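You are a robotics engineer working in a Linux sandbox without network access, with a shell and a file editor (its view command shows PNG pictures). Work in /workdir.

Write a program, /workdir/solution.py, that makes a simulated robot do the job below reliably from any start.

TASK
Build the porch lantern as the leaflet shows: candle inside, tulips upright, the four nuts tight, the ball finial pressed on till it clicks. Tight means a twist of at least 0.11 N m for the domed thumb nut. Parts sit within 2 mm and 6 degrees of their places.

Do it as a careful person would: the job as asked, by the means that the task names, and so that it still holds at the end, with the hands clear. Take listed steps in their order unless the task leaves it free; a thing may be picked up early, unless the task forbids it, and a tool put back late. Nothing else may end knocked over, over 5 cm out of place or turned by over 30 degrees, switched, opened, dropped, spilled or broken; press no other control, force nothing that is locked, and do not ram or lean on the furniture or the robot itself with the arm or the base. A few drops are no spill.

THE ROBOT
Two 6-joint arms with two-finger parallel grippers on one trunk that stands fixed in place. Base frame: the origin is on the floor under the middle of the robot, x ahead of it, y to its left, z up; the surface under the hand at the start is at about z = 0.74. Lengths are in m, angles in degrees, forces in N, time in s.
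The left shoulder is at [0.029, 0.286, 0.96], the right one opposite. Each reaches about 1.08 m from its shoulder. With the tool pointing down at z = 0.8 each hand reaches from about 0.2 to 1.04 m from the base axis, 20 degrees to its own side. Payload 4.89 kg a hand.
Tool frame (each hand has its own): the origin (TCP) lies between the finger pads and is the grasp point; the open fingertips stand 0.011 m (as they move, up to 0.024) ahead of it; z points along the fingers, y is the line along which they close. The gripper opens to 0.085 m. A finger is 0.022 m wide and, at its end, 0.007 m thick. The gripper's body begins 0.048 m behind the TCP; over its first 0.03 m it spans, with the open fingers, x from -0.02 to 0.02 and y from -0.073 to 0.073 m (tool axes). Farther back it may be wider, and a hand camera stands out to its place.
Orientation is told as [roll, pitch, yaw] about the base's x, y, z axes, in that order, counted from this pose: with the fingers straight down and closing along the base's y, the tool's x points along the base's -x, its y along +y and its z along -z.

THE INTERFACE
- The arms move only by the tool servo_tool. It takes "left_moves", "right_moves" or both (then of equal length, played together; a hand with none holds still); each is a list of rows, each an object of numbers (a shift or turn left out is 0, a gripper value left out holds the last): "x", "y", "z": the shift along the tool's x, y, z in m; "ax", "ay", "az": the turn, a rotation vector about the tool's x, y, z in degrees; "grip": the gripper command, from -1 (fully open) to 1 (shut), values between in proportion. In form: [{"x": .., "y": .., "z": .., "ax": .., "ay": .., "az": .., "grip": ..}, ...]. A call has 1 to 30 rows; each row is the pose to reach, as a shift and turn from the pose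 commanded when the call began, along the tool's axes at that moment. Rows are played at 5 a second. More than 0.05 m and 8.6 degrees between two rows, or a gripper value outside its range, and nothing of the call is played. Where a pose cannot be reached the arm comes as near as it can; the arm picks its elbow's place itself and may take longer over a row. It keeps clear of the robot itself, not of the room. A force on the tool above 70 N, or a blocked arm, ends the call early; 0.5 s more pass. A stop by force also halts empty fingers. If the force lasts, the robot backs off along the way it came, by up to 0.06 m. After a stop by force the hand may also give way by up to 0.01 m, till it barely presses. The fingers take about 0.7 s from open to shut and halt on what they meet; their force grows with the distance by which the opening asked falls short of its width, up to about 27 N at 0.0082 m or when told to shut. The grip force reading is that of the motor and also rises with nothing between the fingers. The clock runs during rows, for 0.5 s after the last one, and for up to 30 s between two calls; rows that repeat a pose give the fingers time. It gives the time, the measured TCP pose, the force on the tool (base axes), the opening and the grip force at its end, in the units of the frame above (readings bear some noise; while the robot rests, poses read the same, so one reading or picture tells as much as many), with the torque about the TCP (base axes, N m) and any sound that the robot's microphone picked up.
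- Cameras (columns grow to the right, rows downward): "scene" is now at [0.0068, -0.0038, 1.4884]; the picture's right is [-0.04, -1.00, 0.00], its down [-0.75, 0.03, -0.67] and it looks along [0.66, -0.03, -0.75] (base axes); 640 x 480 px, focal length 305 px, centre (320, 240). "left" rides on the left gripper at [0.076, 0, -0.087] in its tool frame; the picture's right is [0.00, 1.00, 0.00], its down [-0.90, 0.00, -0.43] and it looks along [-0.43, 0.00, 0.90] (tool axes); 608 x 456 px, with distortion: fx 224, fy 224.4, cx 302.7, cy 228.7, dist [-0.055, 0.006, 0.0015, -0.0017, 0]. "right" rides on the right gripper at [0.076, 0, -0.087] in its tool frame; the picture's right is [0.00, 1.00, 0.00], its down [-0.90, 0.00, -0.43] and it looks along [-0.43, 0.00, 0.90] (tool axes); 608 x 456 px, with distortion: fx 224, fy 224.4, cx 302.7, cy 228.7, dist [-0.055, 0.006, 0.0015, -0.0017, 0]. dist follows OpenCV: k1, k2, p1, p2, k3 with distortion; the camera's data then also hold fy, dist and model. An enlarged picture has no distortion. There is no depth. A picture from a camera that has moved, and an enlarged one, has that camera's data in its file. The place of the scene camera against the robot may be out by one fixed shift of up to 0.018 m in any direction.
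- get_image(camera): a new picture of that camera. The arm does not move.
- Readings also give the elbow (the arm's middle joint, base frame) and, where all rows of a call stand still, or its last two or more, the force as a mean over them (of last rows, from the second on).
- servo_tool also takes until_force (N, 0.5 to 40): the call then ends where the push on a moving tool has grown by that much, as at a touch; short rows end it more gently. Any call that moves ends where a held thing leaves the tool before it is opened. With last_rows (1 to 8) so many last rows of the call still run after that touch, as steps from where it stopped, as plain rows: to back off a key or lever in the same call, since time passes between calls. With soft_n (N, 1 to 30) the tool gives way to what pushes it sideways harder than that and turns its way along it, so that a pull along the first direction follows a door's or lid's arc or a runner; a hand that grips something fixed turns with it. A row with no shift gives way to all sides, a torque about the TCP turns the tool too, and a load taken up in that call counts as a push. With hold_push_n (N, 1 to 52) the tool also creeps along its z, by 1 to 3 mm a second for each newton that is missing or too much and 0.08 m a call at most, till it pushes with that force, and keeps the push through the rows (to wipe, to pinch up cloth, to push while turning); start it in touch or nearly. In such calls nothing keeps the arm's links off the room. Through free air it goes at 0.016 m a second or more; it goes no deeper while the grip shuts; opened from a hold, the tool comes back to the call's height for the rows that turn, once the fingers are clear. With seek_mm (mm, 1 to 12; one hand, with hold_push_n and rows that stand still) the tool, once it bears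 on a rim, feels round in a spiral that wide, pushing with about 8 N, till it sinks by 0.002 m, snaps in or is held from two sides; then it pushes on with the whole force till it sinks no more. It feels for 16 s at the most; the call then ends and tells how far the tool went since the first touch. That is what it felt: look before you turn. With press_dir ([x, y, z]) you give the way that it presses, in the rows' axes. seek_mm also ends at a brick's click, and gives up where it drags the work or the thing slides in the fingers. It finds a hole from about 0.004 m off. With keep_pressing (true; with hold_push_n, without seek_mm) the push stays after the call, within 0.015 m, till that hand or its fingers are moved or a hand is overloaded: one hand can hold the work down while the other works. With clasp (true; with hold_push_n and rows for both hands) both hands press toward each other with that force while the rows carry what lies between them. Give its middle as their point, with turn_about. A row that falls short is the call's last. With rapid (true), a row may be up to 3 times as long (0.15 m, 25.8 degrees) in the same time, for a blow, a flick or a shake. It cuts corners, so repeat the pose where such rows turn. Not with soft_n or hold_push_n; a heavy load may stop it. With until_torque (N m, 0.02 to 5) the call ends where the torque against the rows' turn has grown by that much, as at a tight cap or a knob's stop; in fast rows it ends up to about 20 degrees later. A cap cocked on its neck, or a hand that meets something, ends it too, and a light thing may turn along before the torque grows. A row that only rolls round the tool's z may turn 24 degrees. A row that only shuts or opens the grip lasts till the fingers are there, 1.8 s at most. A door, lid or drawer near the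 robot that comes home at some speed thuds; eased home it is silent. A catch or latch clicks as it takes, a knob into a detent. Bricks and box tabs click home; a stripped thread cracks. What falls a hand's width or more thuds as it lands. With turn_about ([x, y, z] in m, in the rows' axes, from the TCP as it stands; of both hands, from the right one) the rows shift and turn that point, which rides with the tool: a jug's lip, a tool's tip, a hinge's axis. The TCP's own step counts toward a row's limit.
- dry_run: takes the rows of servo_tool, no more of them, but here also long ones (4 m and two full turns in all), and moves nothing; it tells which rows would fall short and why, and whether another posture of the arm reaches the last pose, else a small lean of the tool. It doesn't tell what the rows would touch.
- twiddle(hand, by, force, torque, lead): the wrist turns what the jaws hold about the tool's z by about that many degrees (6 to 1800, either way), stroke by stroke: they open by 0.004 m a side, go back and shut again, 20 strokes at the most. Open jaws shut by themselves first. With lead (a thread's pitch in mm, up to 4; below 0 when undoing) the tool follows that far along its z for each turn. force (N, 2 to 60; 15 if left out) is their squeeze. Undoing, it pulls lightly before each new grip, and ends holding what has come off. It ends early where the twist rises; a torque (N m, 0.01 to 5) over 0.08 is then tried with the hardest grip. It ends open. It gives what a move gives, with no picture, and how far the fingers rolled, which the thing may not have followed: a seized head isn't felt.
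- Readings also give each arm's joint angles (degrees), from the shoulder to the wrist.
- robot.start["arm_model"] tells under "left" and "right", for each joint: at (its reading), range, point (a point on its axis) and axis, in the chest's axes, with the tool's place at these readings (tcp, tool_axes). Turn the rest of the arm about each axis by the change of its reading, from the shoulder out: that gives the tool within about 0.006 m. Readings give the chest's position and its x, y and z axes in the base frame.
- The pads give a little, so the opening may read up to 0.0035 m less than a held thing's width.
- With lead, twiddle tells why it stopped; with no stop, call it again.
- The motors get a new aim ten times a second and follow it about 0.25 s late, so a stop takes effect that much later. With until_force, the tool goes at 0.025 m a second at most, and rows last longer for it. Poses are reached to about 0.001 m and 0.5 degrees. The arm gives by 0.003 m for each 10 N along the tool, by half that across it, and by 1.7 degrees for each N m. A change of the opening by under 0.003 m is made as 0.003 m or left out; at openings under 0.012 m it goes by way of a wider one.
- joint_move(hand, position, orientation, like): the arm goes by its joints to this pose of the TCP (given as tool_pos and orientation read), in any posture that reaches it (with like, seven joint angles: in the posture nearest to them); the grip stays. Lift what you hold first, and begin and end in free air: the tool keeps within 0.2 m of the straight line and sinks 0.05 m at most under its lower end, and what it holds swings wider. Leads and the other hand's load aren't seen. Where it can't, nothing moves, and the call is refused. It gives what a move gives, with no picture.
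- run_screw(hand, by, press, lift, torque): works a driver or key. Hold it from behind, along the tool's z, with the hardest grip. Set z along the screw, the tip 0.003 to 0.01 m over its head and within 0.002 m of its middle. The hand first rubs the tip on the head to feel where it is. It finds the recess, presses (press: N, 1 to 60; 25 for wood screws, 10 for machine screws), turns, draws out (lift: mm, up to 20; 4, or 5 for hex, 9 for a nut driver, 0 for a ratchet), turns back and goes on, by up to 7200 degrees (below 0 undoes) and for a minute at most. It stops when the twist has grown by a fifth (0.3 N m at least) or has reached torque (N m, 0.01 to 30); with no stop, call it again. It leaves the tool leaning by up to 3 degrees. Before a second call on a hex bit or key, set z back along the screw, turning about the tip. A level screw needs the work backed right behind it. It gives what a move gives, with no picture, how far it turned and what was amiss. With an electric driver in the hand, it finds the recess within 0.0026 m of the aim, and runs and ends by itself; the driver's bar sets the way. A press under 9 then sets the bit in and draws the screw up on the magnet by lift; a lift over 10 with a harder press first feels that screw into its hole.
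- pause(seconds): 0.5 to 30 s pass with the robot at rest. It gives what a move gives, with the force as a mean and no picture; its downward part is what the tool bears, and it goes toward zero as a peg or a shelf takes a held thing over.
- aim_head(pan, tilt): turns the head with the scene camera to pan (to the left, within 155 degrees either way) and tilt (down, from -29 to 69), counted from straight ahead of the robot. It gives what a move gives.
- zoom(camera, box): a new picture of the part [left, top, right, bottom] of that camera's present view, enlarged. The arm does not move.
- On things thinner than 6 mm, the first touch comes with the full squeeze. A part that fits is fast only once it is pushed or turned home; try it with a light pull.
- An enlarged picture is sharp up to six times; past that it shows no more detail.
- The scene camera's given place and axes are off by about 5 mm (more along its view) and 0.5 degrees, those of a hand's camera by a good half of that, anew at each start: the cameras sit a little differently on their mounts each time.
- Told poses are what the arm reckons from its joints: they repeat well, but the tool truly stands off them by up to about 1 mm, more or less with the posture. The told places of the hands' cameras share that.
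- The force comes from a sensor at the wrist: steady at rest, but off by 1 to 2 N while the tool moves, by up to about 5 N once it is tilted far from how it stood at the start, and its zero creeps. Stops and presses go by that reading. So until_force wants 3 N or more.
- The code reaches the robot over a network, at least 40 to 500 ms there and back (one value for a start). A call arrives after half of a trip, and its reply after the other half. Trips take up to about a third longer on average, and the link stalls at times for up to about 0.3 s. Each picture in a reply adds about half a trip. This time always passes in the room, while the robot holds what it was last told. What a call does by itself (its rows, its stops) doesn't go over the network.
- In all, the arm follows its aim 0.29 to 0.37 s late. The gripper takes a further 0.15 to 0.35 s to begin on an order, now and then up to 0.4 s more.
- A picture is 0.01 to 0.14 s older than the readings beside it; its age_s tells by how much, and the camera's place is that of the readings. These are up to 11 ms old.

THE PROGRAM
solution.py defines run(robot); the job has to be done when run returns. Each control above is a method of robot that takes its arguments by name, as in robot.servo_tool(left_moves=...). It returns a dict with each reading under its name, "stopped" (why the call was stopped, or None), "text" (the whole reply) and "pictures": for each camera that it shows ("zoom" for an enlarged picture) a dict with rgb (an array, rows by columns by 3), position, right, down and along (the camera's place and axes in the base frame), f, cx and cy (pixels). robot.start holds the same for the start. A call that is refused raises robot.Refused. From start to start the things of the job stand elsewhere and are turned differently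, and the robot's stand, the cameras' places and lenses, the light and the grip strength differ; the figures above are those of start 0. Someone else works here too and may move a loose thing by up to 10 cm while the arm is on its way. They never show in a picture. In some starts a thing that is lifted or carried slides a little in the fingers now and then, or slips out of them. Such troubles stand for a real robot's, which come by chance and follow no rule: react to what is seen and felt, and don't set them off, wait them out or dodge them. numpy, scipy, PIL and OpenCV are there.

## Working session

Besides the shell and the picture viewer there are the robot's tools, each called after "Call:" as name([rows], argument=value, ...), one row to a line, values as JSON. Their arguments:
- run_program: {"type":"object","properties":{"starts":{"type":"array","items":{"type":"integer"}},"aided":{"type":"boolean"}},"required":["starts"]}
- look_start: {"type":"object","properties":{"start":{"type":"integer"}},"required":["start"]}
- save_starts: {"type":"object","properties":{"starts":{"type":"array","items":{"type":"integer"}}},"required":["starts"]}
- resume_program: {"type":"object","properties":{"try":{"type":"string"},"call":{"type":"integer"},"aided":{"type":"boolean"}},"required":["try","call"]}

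Start 0 reads:
time: 0.0
left_tool_pos: [0.5328, 0.1726, 1.0364]
left_orientation: [0.0, -0.1, -0.1]
left_ft_force: [0.0, 0.0, 0.0]
left_torque: [0.0, 0.0, 0.0]
left_opening: 0.0851
left_grip_force: 0.1
left_joint angles: [13.1, 5.2, 0.0, 100.3, 105.6, 90.1, 13.0]
left_elbow: [0.0959, 0.4041, 1.3832]
right_tool_pos: [0.6118, -0.3976, 1.0191]
right_orientation: [0.0, 0.0, 0.0]
right_ft_force: [0.0, 0.0, 0.0]
right_torque: [0.0, 0.0, 0.0]
right_opening: 0.0851
right_grip_force: 0.1
right_joint angles: [-11.7, 8.4, 0.0, 99.3, 107.7, 90.0, -11.7]
right_elbow: [0.122, -0.4259, 1.3799]
chest position: [0.0, -0.0001, 0.9601]
chest axes: [[1.0, 0.0, 0.0], [0.0, 1.0, 0.0], [0.0, 0.0, 1.0]]
head pan, tilt: [-2.3, 48.3]
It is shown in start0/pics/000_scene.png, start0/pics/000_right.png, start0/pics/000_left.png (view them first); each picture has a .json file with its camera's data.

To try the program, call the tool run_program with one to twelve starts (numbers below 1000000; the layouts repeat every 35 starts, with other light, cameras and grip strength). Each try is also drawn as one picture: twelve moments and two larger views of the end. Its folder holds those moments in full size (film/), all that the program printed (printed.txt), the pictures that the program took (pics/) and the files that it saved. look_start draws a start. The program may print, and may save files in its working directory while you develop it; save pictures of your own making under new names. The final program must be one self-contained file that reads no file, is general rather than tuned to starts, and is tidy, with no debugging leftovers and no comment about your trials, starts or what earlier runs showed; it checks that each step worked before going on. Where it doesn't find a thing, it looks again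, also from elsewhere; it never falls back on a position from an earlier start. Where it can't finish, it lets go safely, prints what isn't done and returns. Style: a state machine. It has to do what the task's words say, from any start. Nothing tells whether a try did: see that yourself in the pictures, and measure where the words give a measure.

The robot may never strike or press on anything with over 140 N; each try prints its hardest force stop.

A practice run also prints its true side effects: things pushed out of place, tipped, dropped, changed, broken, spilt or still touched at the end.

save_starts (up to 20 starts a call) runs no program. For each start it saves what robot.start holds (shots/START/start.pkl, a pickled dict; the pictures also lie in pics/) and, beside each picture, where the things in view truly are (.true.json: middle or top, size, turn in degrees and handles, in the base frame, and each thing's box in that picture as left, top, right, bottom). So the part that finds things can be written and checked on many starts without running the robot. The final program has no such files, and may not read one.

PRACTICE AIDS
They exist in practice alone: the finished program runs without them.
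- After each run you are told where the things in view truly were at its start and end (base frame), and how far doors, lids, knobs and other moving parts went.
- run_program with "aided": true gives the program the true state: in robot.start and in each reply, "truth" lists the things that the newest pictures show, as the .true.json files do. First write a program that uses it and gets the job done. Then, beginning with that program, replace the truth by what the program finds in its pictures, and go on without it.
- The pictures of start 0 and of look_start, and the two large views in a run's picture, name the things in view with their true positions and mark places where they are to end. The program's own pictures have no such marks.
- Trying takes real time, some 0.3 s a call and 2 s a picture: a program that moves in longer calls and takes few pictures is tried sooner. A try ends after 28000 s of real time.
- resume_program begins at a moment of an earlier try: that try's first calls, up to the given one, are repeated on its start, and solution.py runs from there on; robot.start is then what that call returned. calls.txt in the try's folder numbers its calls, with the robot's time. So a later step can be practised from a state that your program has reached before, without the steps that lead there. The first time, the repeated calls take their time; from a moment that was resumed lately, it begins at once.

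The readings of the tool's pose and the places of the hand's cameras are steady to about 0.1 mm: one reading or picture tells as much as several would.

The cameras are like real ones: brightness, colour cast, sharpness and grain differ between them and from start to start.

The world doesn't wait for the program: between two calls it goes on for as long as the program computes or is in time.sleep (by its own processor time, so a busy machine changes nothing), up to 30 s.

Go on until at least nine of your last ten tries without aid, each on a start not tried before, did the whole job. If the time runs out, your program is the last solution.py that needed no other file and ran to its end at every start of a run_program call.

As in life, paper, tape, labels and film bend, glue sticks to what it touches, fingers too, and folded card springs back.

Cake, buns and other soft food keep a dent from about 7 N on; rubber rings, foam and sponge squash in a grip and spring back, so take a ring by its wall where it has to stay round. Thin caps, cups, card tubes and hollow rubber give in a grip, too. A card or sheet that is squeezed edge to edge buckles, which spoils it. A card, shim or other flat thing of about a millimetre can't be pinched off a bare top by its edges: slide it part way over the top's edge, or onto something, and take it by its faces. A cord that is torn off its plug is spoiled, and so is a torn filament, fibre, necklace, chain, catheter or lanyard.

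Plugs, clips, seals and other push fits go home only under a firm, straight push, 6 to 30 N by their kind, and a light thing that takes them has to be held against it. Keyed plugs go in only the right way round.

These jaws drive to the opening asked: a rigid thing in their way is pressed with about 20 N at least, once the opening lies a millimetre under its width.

```bash
cd /workdir; ls -laR . | head -50; cat start0/pics/*.json
```

```text
.:
total 16
drwxr-xr-x  4 agent agent 4096 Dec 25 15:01 .
drwxr-xr-x 22 root  root  4096 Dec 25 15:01 ..
drwxr-xr-x  2 agent agent 4096 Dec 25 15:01 pics
drwxr-xr-x  3 agent agent 4096 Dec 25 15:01 start0

./pics:
total 8
drwxr-xr-x 2 agent agent 4096 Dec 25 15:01 .
drwxr-xr-x 4 agent agent 4096 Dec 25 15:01 ..

./start0:
total 12
drwxr-xr-x 3 agent agent 4096 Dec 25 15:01 .
drwxr-xr-x 4 agent agent 4096 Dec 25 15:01 ..
drwxr-xr-x 2 agent agent 4096 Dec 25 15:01 pics

./start0/pics:
total 1084
drwxr-xr-x 2 agent agent   4096 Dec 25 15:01 .
drwxr-xr-x 3 agent agent   4096 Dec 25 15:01 ..
-rw-r--r-- 1 agent agent    272 Jan  1  1970 000_left.json
-rw-r--r-- 1 agent agent 329725 Jan  1  1970 000_left.png
-rw-r--r-- 1 agent agent    273 Jan  1  1970 000_right.json
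-rw-r--r-- 1 agent agent 345915 Jan  1  1970 000_right.png
-rw-r--r-- 1 agent agent    199 Jan  1  1970 000_scene.json
-rw-r--r-- 1 agent agent 405569 Jan  1  1970 000_scene.png
{"position": [0.4572, 0.1728, 1.1244], "right": [-0.0005, 1.0, 0.0013], "down": [0.9018, -0.0001, 0.4322], "along": [0.4322, 0.0013, -0.9018], "f": 224.0, "cx": 302.7, "cy": 228.7, "fy": 224.4, "dist": [-0.055, 0.006, 0.0015, -0.0017, 0], "model": "radial", "age_s": 0.05}{"position": [0.5344, -0.3978, 1.1062], "right": [-0.0016, 1.0, 0.0005], "down": [0.9024, 0.0013, 0.4309], "along": [0.4309, 0.0012, -0.9024], "f": 224.0, "cx": 302.7, "cy": 228.7, "fy": 224.4, "dist": [-0.055, 0.006, 0.0015, -0.0017, 0], "model": "radial", "age_s": 0.023}{"position": [0.0068, -0.0038, 1.4884], "right": [-0.041, -0.9992, 0.0], "down": [-0.7459, 0.0306, -0.6653], "along": [0.6647, -0.0273, -0.7466], "f": 305.2, "cx": 320.0, "cy": 240.0, "age_s": 0.035}
```

View /workdir/start0/pics/000_scene.png

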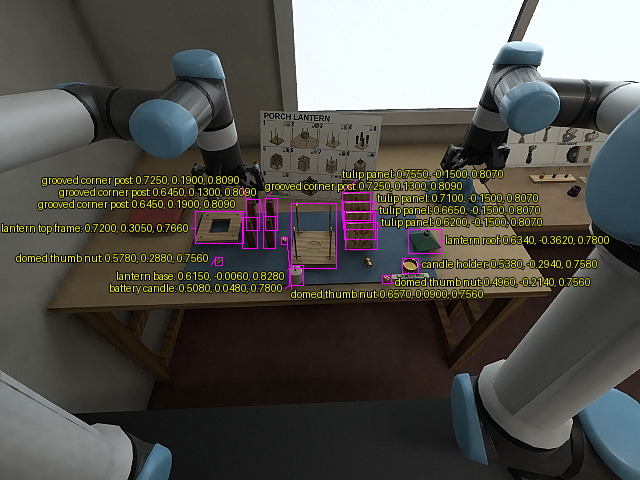

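View /workdir/start0/pics/000_right.png

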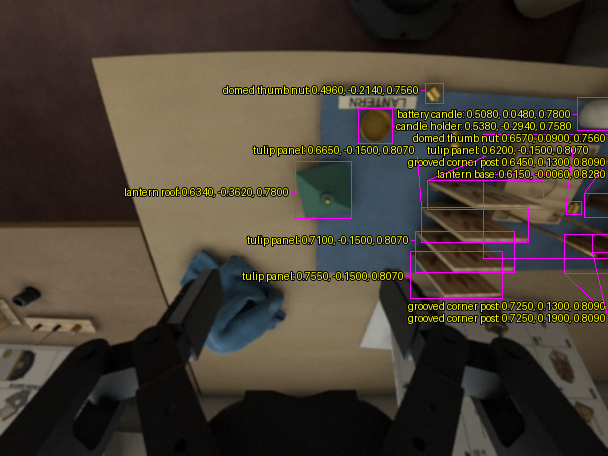

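View /workdir/start0/pics/000_left.png

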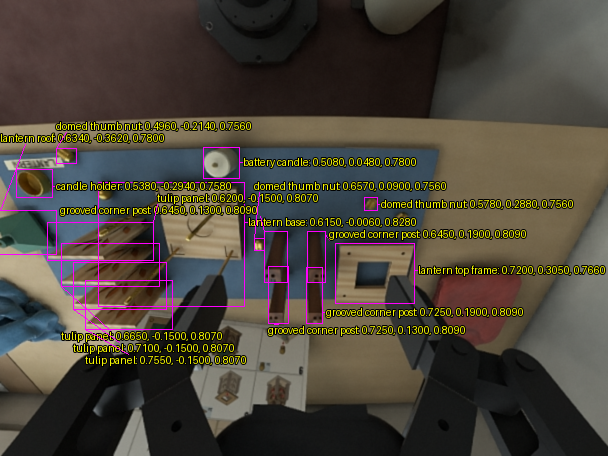

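```bash
cd /workdir; nproc; free -g; python3 -c "import cv2, scipy, numpy, sys; print(cv2.__version__, scipy.__version__, numpy.__version__, sys.version)"; pip list 2>/dev/null | head -80; which gcc g++ cc
cat > solution.py <<'E'
import numpy as np
def run(robot):
    s=robot.start
    for k,v in s.items():
        if k!='pictures': print(k,v)
    print({k:list(v.keys()) for k,v in s['pictures'].items()})
    r=robot.zoom(camera='scene',box=[255,105,390,205])
    print(r['text'])
    for box in ([258,108,325,158],[318,108,385,158],[258,150,325,200],[318,150,385,200],[190,190,300,275],[280,195,390,290],[350,215,460,295]):
        r=robot.zoom(camera='scene',box=box)
    print({k:v for k,v in r['pictures']['zoom'].items() if k!='rgb'}, r['pictures']['zoom']['rgb'].shape)
E
```

```text
2
               total        used        free      shared  buff/cache   available
Mem:               3           0           3           0           0           3
Swap:              0           0           0
4.12.0 1.16.1 2.3.5 3.13.15 (main, Aug  5 2026, 12:25:43) [GCC 15.3.0]which: no gcc in (/usr/local/sbin:/usr/local/bin:/usr/sbin:/usr/bin:/sbin:/bin)
which: no g++ in (/usr/local/sbin:/usr/local/bin:/usr/sbin:/usr/bin:/sbin:/bin)
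which: no cc in (/usr/local/sbin:/usr/local/bin:/usr/sbin:/usr/bin:/sbin:/bin)
```

Call:
run_program(starts=[0], aided=true)

```text
start 0: the program ran to its end; ended at 1 s after 8 calls; force stops 0; side effects: none; picture: runs/001_start0/film.png
truly, at the start (base frame, m): lantern base middle [0.615, -0.006, 0.828], turned 87.0 degrees; candle holder middle [0.538, -0.294, 0.758], turned 125.0 degrees; battery candle middle [0.508, 0.048, 0.78], turned -19.0 degrees; grooved corner post middle [0.645, 0.13, 0.809], turned -90.0 degrees; tulip panel middle [0.62, -0.15, 0.807], turned -90.0 degrees; grooved corner post middle [0.725, 0.13, 0.809], turned -90.0 degrees; tulip panel middle [0.665, -0.15, 0.807], turned -90.0 degrees; grooved corner post middle [0.645, 0.19, 0.809], turned 0.0 degrees; tulip panel middle [0.71, -0.15, 0.807], turned -90.0 degrees; grooved corner post middle [0.725, 0.19, 0.809], turned 0.0 degrees; tulip panel middle [0.755, -0.15, 0.807], turned -90.0 degrees; lantern top frame middle [0.72, 0.305, 0.766], turned -90.0 degrees; lantern roof middle [0.634, -0.362, 0.78], turned 102.0 degrees; domed thumb nut middle [0.496, -0.214, 0.756], turned -44.0 degrees; domed thumb nut middle [0.657, 0.09, 0.756], turned -88.0 degrees; domed thumb nut middle [0.578, 0.288, 0.756], turned 61.0 degrees
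truly, at the end (base frame, m): lantern base middle [0.615, -0.006, 0.828], turned 87.0 degrees; candle holder middle [0.538, -0.294, 0.758], turned 125.0 degrees; battery candle middle [0.508, 0.048, 0.78], turned -19.0 degrees; grooved corner post middle [0.645, 0.13, 0.809], turned -90.0 degrees; tulip panel middle [0.62, -0.15, 0.807], turned -90.0 degrees; grooved corner post middle [0.725, 0.13, 0.809], turned -90.0 degrees; tulip panel middle [0.665, -0.15, 0.807], turned -90.0 degrees; grooved corner post middle [0.645, 0.19, 0.809], turned 0.0 degrees; tulip panel middle [0.71, -0.15, 0.807], turned -90.0 degrees; grooved corner post middle [0.725, 0.19, 0.809], turned 0.0 degrees; tulip panel middle [0.755, -0.15, 0.807], turned -90.0 degrees; lantern top frame middle [0.72, 0.305, 0.766], turned -90.0 degrees; lantern roof middle [0.634, -0.362, 0.78], turned 102.0 degrees; domed thumb nut middle [0.496, -0.214, 0.756], turned -44.0 degrees; domed thumb nut middle [0.657, 0.09, 0.756], turned -88.0 degrees; domed thumb nut middle [0.578, 0.288, 0.756], turned 61.0 degrees
p_z': [0.749, 0.812]}, {'name': 'domed thumb nut', 'centre': [0.496, -0.214, 0.756], 'size': [0.016, 0.016, 0.021], 'yaw': -44.0, 'tilt': 90, 'foot_top_z': [0.746, 0.767]}, {'name': 'domed thumb nut', 'centre': [0.657, 0.09, 0.756], 'size': [0.016, 0.016, 0.021], 'yaw': -88.0, 'tilt': 90, 'foot_top_z': [0.746, 0.767]}, {'name': 'domed thumb nut', 'centre': [0.578, 0.288, 0.756], 'size': [0.016, 0.016, 0.021], 'yaw': 61.0, 'tilt': 90, 'foot_top_z': [0.746, 0.767]}]
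arm_model {'left': {'at': [13.1, 5.24, 0.0, 100.28, 105.57, 90.06, 13.02], 'range': [[-170.0, 170.0], [-95.0, 112.0], [0.0, 0.0], [2.0, 164.0], [-66.0, 273.0], [-170.0, 170.0], [-175.0, 175.0]], 'point': [[0.06, 0.42, 0.0], [0.0287, 0.2856, 0.0], [0.0287, 0.2856, 0.0], [0.0962, 0.4044, 0.4232], [0.4641, 0.3188, 0.3184], [0.4353, 0.1951, 0.3184], [0.5328, 0.1725, 0.2184]], 'axis': [[0.0, 0.0, -1.0], [0.2267, 0.974, 0.0], [0.0, 0.0, 0.0], [0.2267, 0.974, 0.0], [-0.2267, -0.974, 0.0], [0.974, -0.2267, 0.0009], [-0.0011, -0.0009, 1.0]], 'slides': [False, False, False, False, False, False, False], 'tcp': [0.5329, 0.1726, 0.0764], 'tool_axes': [[-1.0, 0.0015, -0.0011], [0.0015, 1.0, 0.0009], [0.0011, 0.0009, -1.0]]}, 'right': {'at': [-11.71, 8.43, 0.0, 99.27, 107.7, 90.01, -11.7], 'range': [[-170.0, 170.0], [-95.0, 112.0], [0.0, 0.0], [2.0, 164.0], [-66.0, 273.0], [-170.0, 170.0], [-175.0, 175.0]], 'point': [[0.06, -0.42, 0.0], [0.088, -0.2849, 0.0], [0.088, -0.2849, 0.0], [0.1224, -0.4258, 0.4204], [0.4881, -0.5016, 0.3012], [0.5139, -0.3773, 0.3012], [0.6118, -0.3976, 0.2012]], 'axis': [[0.0, 0.0, 1.0], [0.203, 0.9792, 0.0], [0.0, 0.0, 0.0], [0.203, 0.9792, 0.0], [-0.203, -0.9792, 0.0], [-0.9792, 0.203, 0.0001], [-0.0001, -0.0001, -1.0]], 'slides': [False, False, False, False, False, False, False], 'tcp': [0.6118, -0.3976, 0.0591], 'tool_axes': [[-1.0, 0.0002, 0.0001], [0.0002, 1.0, -0.0001], [-0.0001, -0.0001, -1.0]]}}
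{'scene': ['position', 'right', 'down', 'along', 'f', 'cx', 'cy', 'age_s', 'rgb'], 'right': ['position', 'right', 'down', 'along', 'f', 'cx', 'cy', 'fy', 'dist', 'model', 'age_s', 'rgb'], 'left': ['position', 'right', 'down', 'along', 'f', 'cx', 'cy', 'fy', 'dist', 'model', 'age_s', 'rgb']}
4.74 times; it has an f, cx and cy of its own
{'position': array([ 0.0068, -0.0038,  1.4884]), 'right': array([-0.041 , -0.9992,  0.    ]), 'down': array([-0.7459,  0.0306, -0.6653]), 'along': array([ 0.6647, -0.0273, -0.7466]), 'f': 1775.9, 'cx': -174.5, 'cy': 152.7, 'age_s': 0.051} (480, 640, 3)
```

Call:
save_starts(starts=[0,1,2,3,4,5,6,7,8,9,10,11])

```text
shots/0: start.pkl, pics/000_scene.true.json, pics/000_right.true.json, pics/000_left.true.json
shots/1: start.pkl, pics/000_scene.true.json, pics/000_right.true.json, pics/000_left.true.json
shots/2: start.pkl, pics/000_scene.true.json, pics/000_right.true.json, pics/000_left.true.json
shots/3: start.pkl, pics/000_scene.true.json, pics/000_right.true.json, pics/000_left.true.json
shots/4: start.pkl, pics/000_scene.true.json, pics/000_right.true.json, pics/000_left.true.json
shots/5: start.pkl, pics/000_scene.true.json, pics/000_right.true.json, pics/000_left.true.json
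shots/6: start.pkl, pics/000_scene.true.json, pics/000_right.true.json, pics/000_left.true.json
shots/7: start.pkl, pics/000_scene.true.json, pics/000_right.true.json, pics/000_left.true.json
shots/8: start.pkl, pics/000_scene.true.json, pics/000_right.true.json, pics/000_left.true.json
shots/9: start.pkl, pics/000_scene.true.json, pics/000_right.true.json, pics/000_left.true.json
shots/10: start.pkl, pics/000_scene.true.json, pics/000_right.true.json, pics/000_left.true.json
shots/11: start.pkl, pics/000_scene.true.json, pics/000_right.true.json, pics/000_left.true.json
```

```bash
cd /workdir; ls -R runs/001_start0; head -c 6000 runs/001_start0/printed.txt; cat shots/0/pics/000_scene.true.json; cat runs/001_start0/calls.txt
```

```text
runs/001_start0:
calls.txt
film
film.png
pics
printed.txt
solution.py

runs/001_start0/film:
00_0s.png
01_0s.png
02_0s.png
03_0s.png
04_0s.png
05_0s.png
06_1s.png
07_1s.png
08_1s.png
09_1s.png
10_1s.png
11_1s.png

runs/001_start0/pics:
000_left.json
000_left.png
000_right.json
000_right.png
000_scene.json
000_scene.png
001_zoom.json
001_zoom.png
002_zoom.json
002_zoom.png
003_zoom.json
003_zoom.png
004_zoom.json
004_zoom.png
005_zoom.json
005_zoom.png
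006_zoom.json
006_zoom.png
007_zoom.json
007_zoom.png
008_zoom.json
008_zoom.png
stopped None
text time: 0.0
left_tool_pos: [0.5328, 0.1726, 1.0364]
left_orientation: [0.0, -0.1, -0.1]
left_ft_force: [0.0, 0.0, 0.0]
left_torque: [0.0, 0.0, 0.0]
left_opening: 0.0851
left_grip_force: 0.1
left_joint angles: [13.1, 5.2, 0.0, 100.3, 105.6, 90.1, 13.0]
left_elbow: [0.0959, 0.4041, 1.3832]
right_tool_pos: [0.6118, -0.3976, 1.0191]
right_orientation: [0.0, 0.0, 0.0]
right_ft_force: [0.0, 0.0, 0.0]
right_torque: [0.0, 0.0, 0.0]
right_opening: 0.0851
right_grip_force: 0.1
right_joint angles: [-11.7, 8.4, 0.0, 99.3, 107.7, 90.0, -11.7]
right_elbow: [0.122, -0.4259, 1.3799]
chest position: [0.0, -0.0001, 0.9601]
chest axes: [[1.0, 0.0, 0.0], [0.0, 1.0, 0.0], [0.0, 0.0, 1.0]]
head pan, tilt: [-2.3, 48.3]
time 0.0
left_tool_pos [0.5328, 0.1726, 1.0364]
left_orientation [0.0, -0.1, -0.1]
left_ft_force [0.0, 0.0, 0.0]
left_torque [0.0, 0.0, 0.0]
left_opening 0.0851
left_grip_force 0.1
left_joint angles [13.1, 5.2, 0.0, 100.3, 105.6, 90.1, 13.0]
left_elbow [0.0959, 0.4041, 1.3832]
right_tool_pos [0.6118, -0.3976, 1.0191]
right_orientation [0.0, 0.0, 0.0]
right_ft_force [0.0, 0.0, 0.0]
right_torque [0.0, 0.0, 0.0]
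right_opening 0.0851
right_grip_force 0.1
right_joint angles [-11.7, 8.4, 0.0, 99.3, 107.7, 90.0, -11.7]
right_elbow [0.122, -0.4259, 1.3799]
chest position [0.0, -0.0001, 0.9601]
chest axes [[1.0, 0.0, 0.0], [0.0, 1.0, 0.0], [0.0, 0.0, 1.0]]
head pan, tilt [-2.3, 48.3]
truth [{'name': 'lantern base', 'centre': [0.615, -0.006, 0.828], 'size': [0.134, 0.134, 0.158], 'yaw': 87.0, 'tilt': 0, 'foot_top_z': [0.749, 0.907]}, {'name': 'candle holder', 'centre': [0.538, -0.294, 0.758], 'size': [0.044, 0.044, 0.018], 'yaw': 125.0, 'tilt': 0, 'foot_top_z': [0.749, 0.767]}, {'name': 'battery candle', 'centre': [0.508, 0.048, 0.78], 'size': [0.038, 0.038, 0.063], 'yaw': -19.0, 'tilt': 0, 'foot_top_z': [0.749, 0.812]}, {'name': 'grooved corner post', 'centre': [0.645, 0.13, 0.809], 'size': [0.022, 0.022, 0.12], 'yaw': -90.0, 'tilt': 0, 'foot_top_z': [0.749, 0.869]}, {'name': 'tulip panel', 'centre': [0.62, -0.15, 0.807], 'size': [0.087, 0.005, 0.116], 'yaw': -90.0, 'tilt': 0, 'foot_top_z': [0.749, 0.865]}, {'name': 'grooved corner post', 'centre': [0.725, 0.13, 0.809], 'size': [0.022, 0.022, 0.12], 'yaw': -90.0, 'tilt': 0, 'foot_top_z': [0.749, 0.869]}, {'name': 'tulip panel', 'centre': [0.665, -0.15, 0.807], 'size': [0.087, 0.005, 0.116], 'yaw': -90.0, 'tilt': 0, 'foot_top_z': [0.749, 0.865]}, {'name': 'grooved corner post', 'centre': [0.645, 0.19, 0.809], 'size': [0.022, 0.022, 0.12], 'yaw': 0.0, 'tilt': 0, 'foot_top_z': [0.749, 0.869]}, {'name': 'tulip panel', 'centre': [0.71, -0.15, 0.807], 'size': [0.087, 0.005, 0.116], 'yaw': -90.0, 'tilt': 0, 'foot_top_z': [0.749, 0.865]}, {'name': 'grooved corner post', 'centre': [0.725, 0.19, 0.809], 'size': [0.022, 0.022, 0.12], 'yaw': 0.0, 'tilt': 0, 'foot_top_z': [0.749, 0.869]}, {'name': 'tulip panel', 'centre': [0.755, -0.15, 0.807], 'size':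 [0.087, 0.005, 0.116], 'yaw': -90.0, 'tilt': 0, 'foot_top_z': [0.749, 0.865]}, {'name': 'lantern top frame', 'centre': [0.72, 0.305, 0.766], 'size': [0.134, 0.134, 0.01], 'yaw': -90.0, 'tilt': 0, 'foot_top_z': [0.761, 0.771]}, {'name': 'lantern roof', 'centre': [0.634, -0.362, 0.78], 'size': [0.078, 0.078, 0.063], 'yaw': 102.0, 'tilt': 0, 'foot_top_z': [0.749, 0.812]}, {'name': 'domed thumb nut', 'centre': [0.496, -0.214, 0.756], 'size': [0.016, 0.016, 0.021], 'yaw': -44.0, 'tilt': 90, 'foot_top_z': [0.746, 0.767]}, {'name': 'domed thumb nut', 'centre': [0.657, 0.09, 0.756], 'size': [0.016, 0.016, 0.021], 'yaw': -88.0, 'tilt': 90, 'foot_top_z': [0.746, 0.767]}, {'name': 'domed thumb nut', 'centre': [0.578, 0.288, 0.756], 'size': [0.016, 0.016, 0.021], 'yaw': 61.0, 'tilt': 90, 'foot_top_z': [0.746, 0.767]}]
arm_model {'left': {'at': [13.1, 5.24, 0.0, 100.28, 105.57, 90.06, 13.02], 'range': [[-170.0, 170.0], [-95.0, 112.0], [0.0, 0.0], [2.0, 164.0], [-66.0, 273.0], [-170.0, 170.0], [-175.0, 175.0]], 'point': [[0.06, 0.42, 0.0], [0.0287, 0.2856, 0.0], [0.0287, 0.2856, 0.0], [0.0962, 0.4044, 0.4232], [0.4641, 0.3188, 0.3184], [0.4353, 0.1951, 0.3184], [0.5328, 0.1725, 0.2184]], 'axis': [[0.0, 0.0, -1.0], [0.2267, 0.974, 0.0], [0.0, 0.0, 0.0], [0.2267, 0.974, 0.0], [-0.2267, -0.974, 0.0], [0.974, -0.2267, 0.0009], [-0.0011, -0.0009, 1.0]], 'slides': [False, False, False, False, False, False, False], 'tcp': [0.5329, 0.1726, 0.0764], 'tool_axes': [[-1.0, 0.0015, -0.0011], [0.0015, 1.0, 0.0009], [0.0011, 0.0009, -1.0]]}, 'right': {'at': [-11.71, 8.43, 0.0, 99.27, 107.7, 90.01, -11.7], 'range': [[-170.0, 170.0], [-95.0, 112.0], [0.0, 0.0], [2.0, 164.0], [-66.0, 273.0], [-170.0, 170.0], [-175.0, 175.0]], 'point': [[0.06, -0.42, 0.0], [0.088, -0.2849, 0.0], [0.088, -0.2849, 0.0],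 [0.1224, -0.4258, 0.4204], [0.4881, -0.5016, 0.3012], [0.5139, -0.3773, 0.3012], [0.6118, -0.3976, 0.2012]], 'axis': [[0.0, 0.0, 1.0], [0.203, 0.9792, 0.0], [0.0, 0.0, 0.0], [0.203, 0.9792, 0.0], [-0.203, -0.9792, 0.0], [-0.9792, 0.203, 0.0001], [-0.0001, -0.0001, -1.0]], 'slides': [False, False, False, False, False, False, False], 'tcp': [0.6118, -0.3976, 0.0591], 'tool_axes': [[-1.0, 0.0002, 0.0001], [0.0002, 1.0, -0.0001], [-0.0001, -0.0001, -1.0]]}}
{'scene': ['position', 'right', 'down', 'along', 'f', 'cx', 'cy', 'age_s', 'rgb'], 'right': ['position', 'right', 'down', 'along', 'f', 'cx', 'cy', 'fy', 'dist', 'model', 'age_s', 'rgb'], 'left': ['position', 'right', 'down', 'along', 'f', 'cx', 'cy', 'fy', 'dist', 'model', 'age_s', 'rgb']}
4.74 times; it has an f, cx and cy of its own
{'position': array([ 0.0068, -0.0038,  1.4884]), 'right': array([-0.041 , -0.9992,  0.    ]), 'down': array([-0.7459,  0.0306, -0.6653]), 'along': array([ 0.6647, -0.0273, -0.7466]), 'f': 1775.9, 'cx': -174.5, 'cy': 152.7, 'age_s': 0.051} (480, 640, 3)
{"time_s": 0.0, "things": [{"name": "lantern base", "centre": [0.615, -0.006, 0.828], "size": [0.134, 0.134, 0.158], "yaw": 87.0, "tilt": 0, "foot_top_z": [0.749, 0.907], "box": [291, 203, 336, 268]}, {"name": "candle holder", "centre": [0.538, -0.294, 0.758], "size": [0.044, 0.044, 0.018], "yaw": 125.0, "tilt": 0, "foot_top_z": [0.749, 0.767], "box": [402, 258, 418, 273]}, {"name": "battery candle", "centre": [0.508, 0.048, 0.78], "size": [0.038, 0.038, 0.063], "yaw": -19.0, "tilt": 0, "foot_top_z": [0.749, 0.812], "box": [289, 265, 303, 285]}, {"name": "grooved corner post", "centre": [0.645, 0.13, 0.809], "size": [0.022, 0.022, 0.12], "yaw": -90.0, "tilt": 0, "foot_top_z": [0.749, 0.869], "box": [263, 216, 275, 248]}, {"name": "tulip panel",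 "centre": [0.62, -0.15, 0.807], "size": [0.087, 0.005, 0.116], "yaw": -90.0, "tilt": 0, "foot_top_z": [0.749, 0.865], "box": [345, 222, 377, 249]}, {"name": "grooved corner post", "centre": [0.725, 0.13, 0.809], "size": [0.022, 0.022, 0.12], "yaw": -90.0, "tilt": 0, "foot_top_z": [0.749, 0.869], "box": [265, 198, 277, 230]}, {"name": "tulip panel", "centre": [0.665, -0.15, 0.807], "size": [0.087, 0.005, 0.116], "yaw": -90.0, "tilt": 0, "foot_top_z": [0.749, 0.865], "box": [344, 211, 375, 239]}, {"name": "grooved corner post", "centre": [0.645, 0.19, 0.809], "size": [0.022, 0.022, 0.12], "yaw": 0.0, "tilt": 0, "foot_top_z": [0.749, 0.869], "box": [242, 217, 257, 248]}, {"name": "tulip panel", "centre": [0.71, -0.15, 0.807], "size": [0.087, 0.005, 0.116], "yaw": -90.0, "tilt": 0, "foot_top_z": [0.749, 0.865], "box": [343, 201, 373, 229]}, {"name": "grooved corner post", "centre": [0.725, 0.19, 0.809], "size": [0.022, 0.022, 0.12], "yaw": 0.0, "tilt": 0, "foot_top_z": [0.749, 0.869], "box": [246, 199, 259, 230]}, {"name": "tulip panel", "centre": [0.755, -0.15, 0.807], "size": [0.087, 0.005, 0.116], "yaw": -90.0, "tilt": 0, "foot_top_z": [0.749, 0.865], "box": [342, 192, 370, 220]}, {"name": "lantern top frame", "centre": [0.72, 0.305, 0.766], "size": [0.134, 0.134, 0.01], "yaw": -90.0, "tilt": 0, "foot_top_z": [0.761, 0.771], "box": [195, 211, 243, 243]}, {"name": "lantern roof", "centre": [0.634, -0.362, 0.78], "size": [0.078, 0.078, 0.063], "yaw": 102.0, "tilt": 0, "foot_top_z": [0.749, 0.812], "box": [408, 229, 441, 253]}, {"name": "domed thumb nut", "centre": [0.496, -0.214, 0.756], "size": [0.016, 0.016, 0.021], "yaw": -44.0, "tilt": 90, "foot_top_z": [0.746, 0.767], "box": [382, 275, 391, 283]}, {"name": "domed thumb nut", "centre": [0.657, 0.09, 0.756], "size": [0.016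, 0.016, 0.021], "yaw": -88.0, "tilt": 90, "foot_top_z": [0.746, 0.767], "box": [281, 237, 287, 244]}, {"name": "domed thumb nut", "centre": [0.578, 0.288, 0.756], "size": [0.016, 0.016, 0.021], "yaw": 61.0, "tilt": 90, "foot_top_z": [0.746, 0.767], "box": [215, 257, 222, 265]}]}1 0.1 s zoom
2 0.2 s zoom
3 0.4 s zoom
4 0.5 s zoom
5 0.7 s zoom
6 0.8 s zoom
7 1.0 s zoom
8 1.1 s zoom
```

View /workdir/runs/001_start0/film.png

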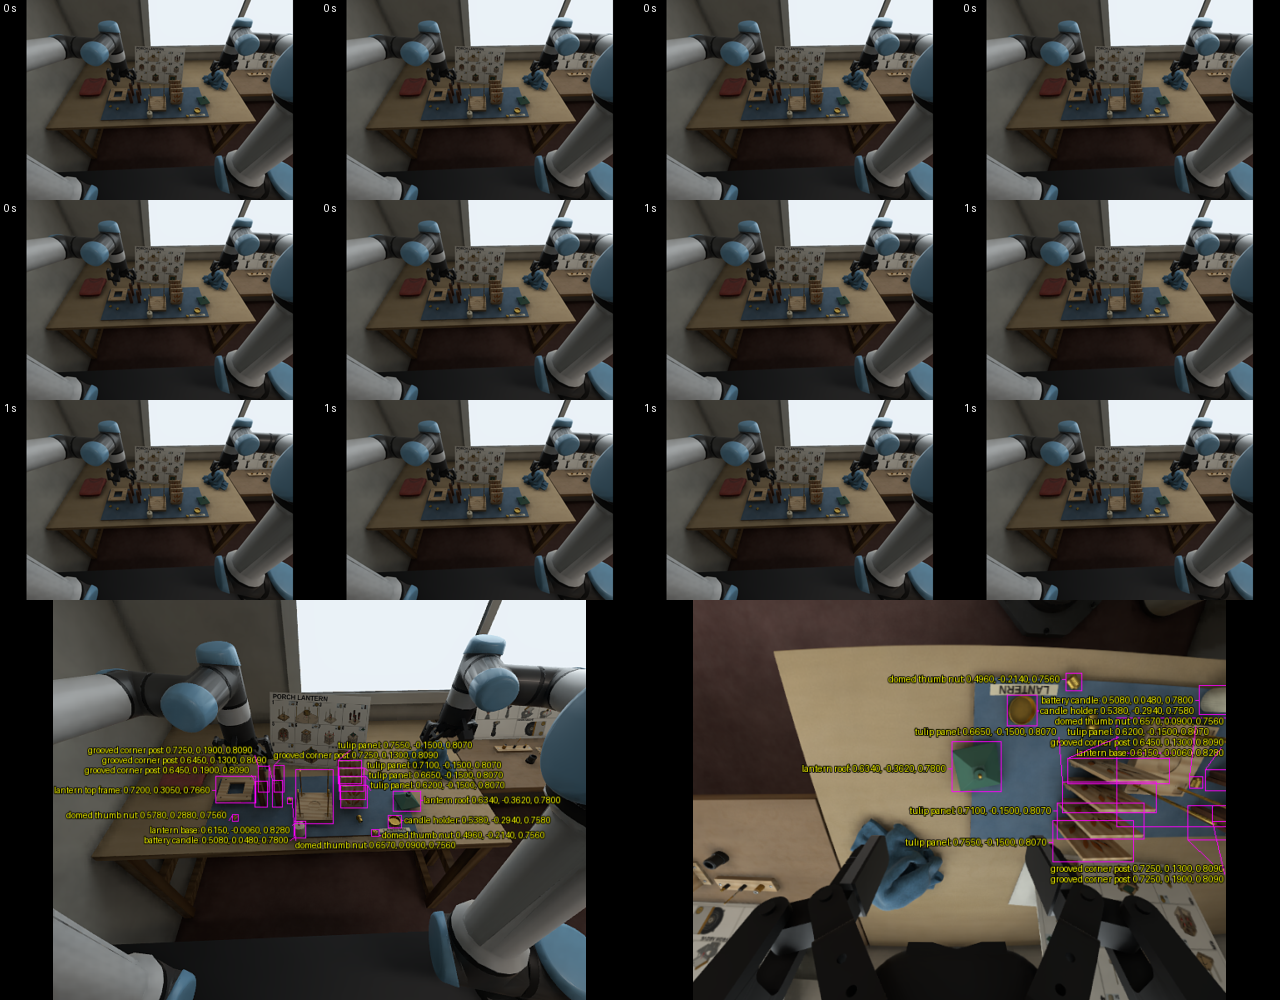

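View /workdir/runs/001_start0/pics/001_zoom.png

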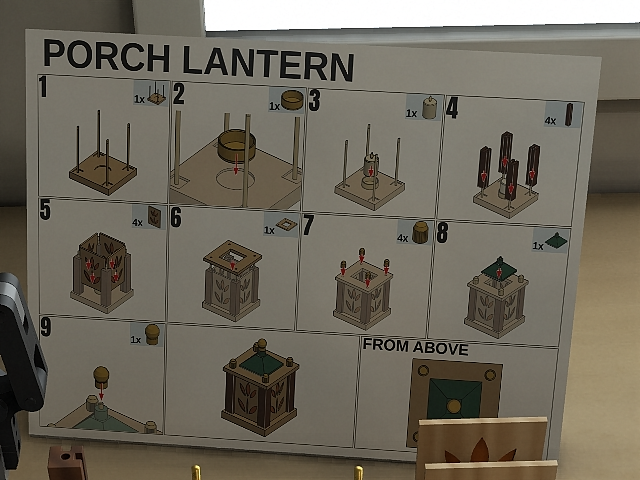

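```bash
cd /workdir; mkdir -p tmp; cat > mont.py <<'E'
import sys, cv2, numpy as np
def mont(files,out,cols=2,scale=1.0,crop=None):
    ims=[cv2.imread(f) if isinstance(f,str) else f for f in files]
    if crop: ims=[i[crop[1]:crop[3],crop[0]:crop[2]] for i in ims]
    if scale!=1: ims=[cv2.resize(i,None,fx=scale,fy=scale,interpolation=cv2.INTER_AREA if scale<1 else cv2.INTER_CUBIC) for i in ims]
    h=max(i.shape[0] for i in ims); w=max(i.shape[1] for i in ims)
    rows=(len(ims)+cols-1)//cols
    o=np.zeros((rows*h,cols*w,3),np.uint8)
    for k,i in enumerate(ims):
        r,c=divmod(k,cols); o[r*h:r*h+i.shape[0],c*w:c*w+i.shape[1]]=i
        if isinstance(files[k],str):
            p=files[k].split('/'); t=p[-1][:-4] if len(p)<3 else p[-3][-10:]+'/'+p[-1][:-4]
            cv2.putText(o,t,(c*w+3,r*h+12),0,0.4,(0,255,255),1)
    cv2.imwrite(out,o)
if __name__=='__main__':
    mont(sys.argv[4:],sys.argv[1],int(sys.argv[2]),float(sys.argv[3]))
E
python3 mont.py tmp/a.png 2 1 runs/001_start0/pics/00[2-5]_zoom.png; python3 mont.py tmp/b.png 2 1 runs/001_start0/pics/00[6-8]_zoom.png
```

```text
(no output)
```

View /workdir/tmp/a.png

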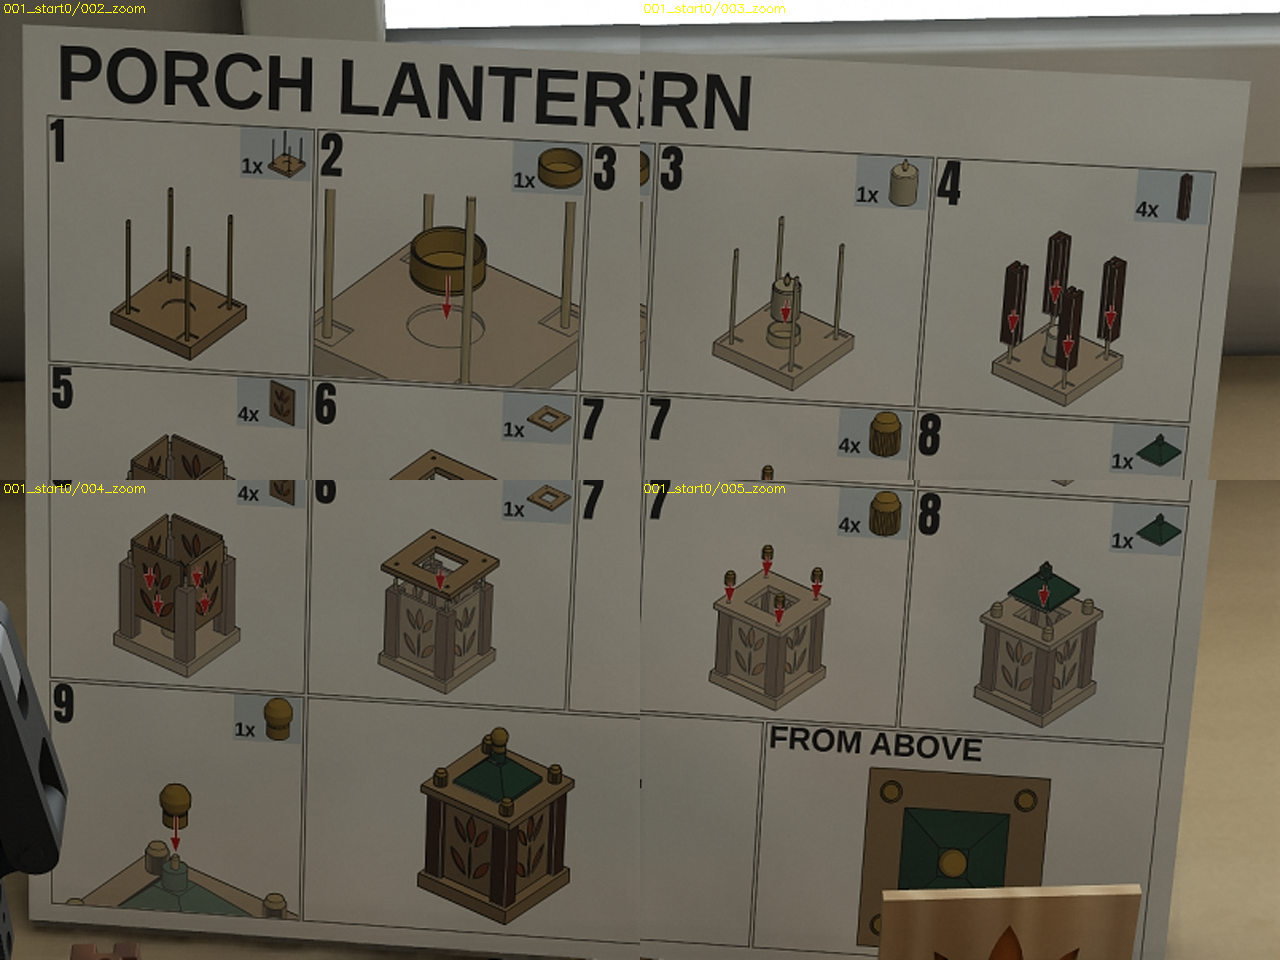

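View /workdir/tmp/b.png

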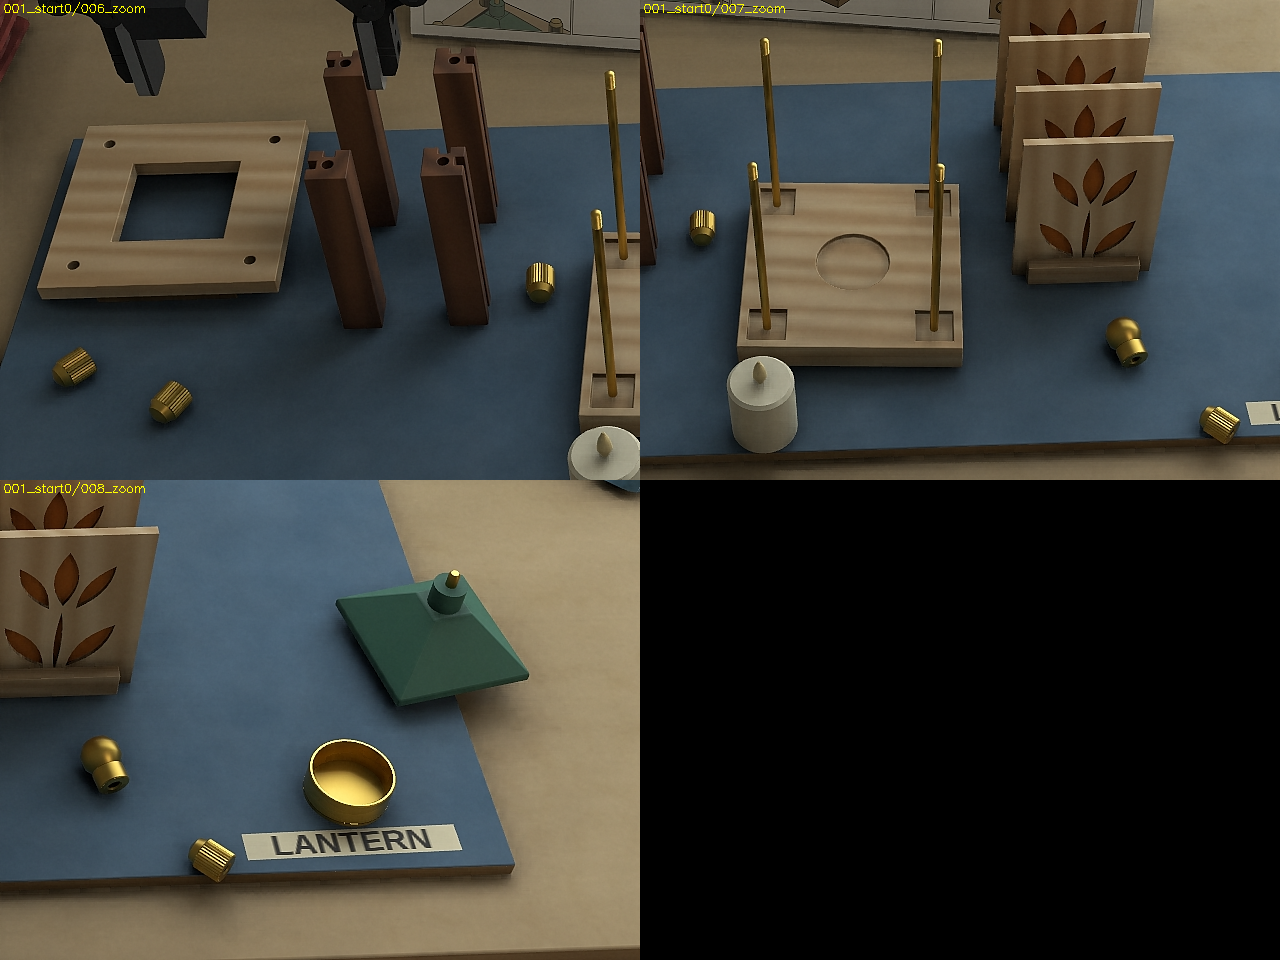

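```bash
cd /workdir; cat > tr.py <<'E'
import json,sys,pickle
for s in sys.argv[1:]:
    seen={}
    for c in ('scene','left','right'):
        for t in json.load(open(f'shots/{s}/pics/000_{c}.true.json'))['things']:
            seen[(t['name'],tuple(t['centre']))]=t
    st=pickle.load(open(f'shots/{s}/start.pkl','rb'))
    print('start',s,st['left_tool_pos'],st['right_tool_pos'],st['left_orientation'],st['head pan, tilt'])
    print('  '+'; '.join(f"{k[0].split()[-1]} {t['centre']} y{t['yaw']:.0f} t{t['tilt']}" for k,t in sorted(seen.items())))
E
python3 tr.py 0 1 2 3 4 5; python3 - <<'E'
import sys; sys.path.insert(0,'/workdir')
from mont import mont
import pickle
ims=[pickle.load(open(f'/workdir/shots/{s}/start.pkl','rb'))['pictures']['scene']['rgb'][100:320,150:500,::-1] for s in range(12)]
mont(ims,'/workdir/tmp/a.png',3,1.5)
E
```

```text
start 0 [0.5328, 0.1726, 1.0364] [0.6118, -0.3976, 1.0191] [0.0, -0.1, -0.1] [-2.3, 48.3]
  candle [0.508, 0.048, 0.78] y-19 t0; holder [0.538, -0.294, 0.758] y125 t0; nut [0.496, -0.214, 0.756] y-44 t90; nut [0.578, 0.288, 0.756] y61 t90; nut [0.657, 0.09, 0.756] y-88 t90; post [0.645, 0.13, 0.809] y-90 t0; post [0.645, 0.19, 0.809] y0 t0; post [0.725, 0.13, 0.809] y-90 t0; post [0.725, 0.19, 0.809] y0 t0; base [0.615, -0.006, 0.828] y87 t0; roof [0.634, -0.362, 0.78] y102 t0; frame [0.72, 0.305, 0.766] y-90 t0; panel [0.62, -0.15, 0.807] y-90 t0; panel [0.665, -0.15, 0.807] y-90 t0; panel [0.71, -0.15, 0.807] y-90 t0; panel [0.755, -0.15, 0.807] y-90 t0
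start 1 [0.6702, 0.2554, 1.0021] [0.6526, -0.4306, 1.0097] [0.0, 0.0, -0.1] [-1.4, 51.6]
  candle [0.433, -0.186, 0.78] y-41 t0; holder [0.529, -0.232, 0.758] y-89 t0; nut [0.442, 0.355, 0.756] y-105 t90; nut [0.475, 0.425, 0.756] y82 t90; nut [0.573, 0.231, 0.756] y-28 t90; post [0.533, 0.233, 0.809] y1 t0; post [0.534, 0.173, 0.809] y-89 t0; post [0.613, 0.234, 0.809] y1 t0; post [0.614, 0.174, 0.809] y-89 t0; base [0.575, 0.03, 0.828] y91 t0; roof [0.591, -0.341, 0.778] y-49 t10; frame [0.607, 0.349, 0.766] y-89 t0; panel [0.512, -0.107, 0.807] y-89 t0; panel [0.557, -0.107, 0.807] y-89 t0; panel [0.602, -0.106, 0.807] y-89 t0; panel [0.647, -0.106, 0.807] y-89 t0
start 2 [0.5552, 0.0746, 1.0988] [0.5937, -0.5156, 1.0918] [0.0, 0.0, 0.1] [-4.5, 57.5]
  candle [0.289, -0.242, 0.78] y161 t0; holder [0.399, -0.377, 0.758] y57 t0; nut [0.296, 0.272, 0.756] y41 t90; nut [0.389, 0.071, 0.756] y-14 t90; nut [0.613, 0.214, 0.748] y153 t90; post [0.444, 0.078, 0.809] y-90 t0; post [0.444, 0.138, 0.809] y0 t0; post [0.524, 0.077, 0.809] y-90 t0; post [0.524, 0.137, 0.809] y0 t0; base [0.388, -0.053, 0.828] y-19 t0; roof [0.581, -0.361, 0.78] y-13 t0; frame [0.52, 0.252, 0.766] y-90 t0; panel [0.417, -0.202, 0.807] y-90 t0; panel [0.462, -0.202, 0.807] y-90 t0; panel [0.507, -0.202, 0.807] y-90 t0; panel [0.552, -0.203, 0.807] y-90 t0
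start 3 [0.5267, 0.1918, 1.0211] [0.5286, -0.1885, 1.0826] [0.0, 0.0, 0.0] [6.3, 57.5]
  candle [0.3, -0.056, 0.78] y12 t0; holder [0.353, -0.24, 0.758] y-170 t0; nut [0.296, 0.088, 0.756] y-94 t90; nut [0.299, 0.261, 0.756] y58 t90; nut [0.613, 0.308, 0.748] y91 t90; post [0.431, 0.252, 0.809] y1 t0; post [0.432, 0.192, 0.809] y-89 t0; post [0.511, 0.253, 0.809] y1 t0; post [0.512, 0.193, 0.809] y-89 t0; base [0.474, 0.073, 0.828] y-89 t0; roof [0.537, -0.247, 0.78] y166 t0; frame [0.505, 0.368, 0.766] y-89 t0; panel [0.411, -0.088, 0.807] y-89 t0; panel [0.456, -0.088, 0.807] y-89 t0; panel [0.501, -0.087, 0.807] y-89 t0; panel [0.545, -0.086, 0.807] y-89 t0
start 4 [0.5477, 0.1194, 1.0265] [0.5495, -0.3317, 1.0741] [0.0, 0.0, 0.1] [1.1, 54.0]
  candle [0.382, -0.283, 0.78] y-175 t0; holder [0.658, -0.382, 0.755] y162 t17; nut [0.383, 0.047, 0.756] y-127 t90; nut [0.388, 0.288, 0.756] y-82 t90; nut [0.614, 0.062, 0.756] y90 t90; post [0.488, 0.095, 0.809] y-90 t0; post [0.488, 0.155, 0.809] y0 t0; post [0.568, 0.096, 0.809] y-90 t0; post [0.568, 0.156, 0.809] y0 t0; base [0.552, -0.043, 0.828] y80 t0; roof [0.566, -0.347, 0.78] y19 t0; frame [0.563, 0.271, 0.766] y-90 t0; panel [0.464, -0.185, 0.807] y-90 t0; panel [0.509, -0.185, 0.807] y-90 t0; panel [0.554, -0.184, 0.807] y-90 t0; panel [0.599, -0.184, 0.807] y-90 t0
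start 5 [0.6209, 0.2397, 1.0376] [0.5056, -0.2401, 1.0847] [0.0, 0.0, 0.0] [-6.1, 41.4]
  candle [0.54, -0.221, 0.78] y-30 t0; holder [0.716, -0.329, 0.758] y-20 t0; nut [0.576, 0.318, 0.756] y-45 t90; nut [0.64, 0.144, 0.756] y-51 t90; nut [0.683, 0.353, 0.756] y129 t90; post [0.698, 0.17, 0.809] y-91 t0; post [0.699, 0.23, 0.809] y-1 t0; post [0.778, 0.169, 0.809] y-91 t0; post [0.779, 0.229, 0.809] y-1 t0; base [0.775, 0.046, 0.828] y-76 t0; roof [0.783, -0.247, 0.78] y-91 t0; frame [0.776, 0.344, 0.766] y-91 t0; panel [0.67, -0.11, 0.807] y-91 t0; panel [0.715, -0.111, 0.807] y-91 t0; panel [0.76, -0.111, 0.807] y-91 t0; panel [0.805, -0.112, 0.807] y-91 t0
```

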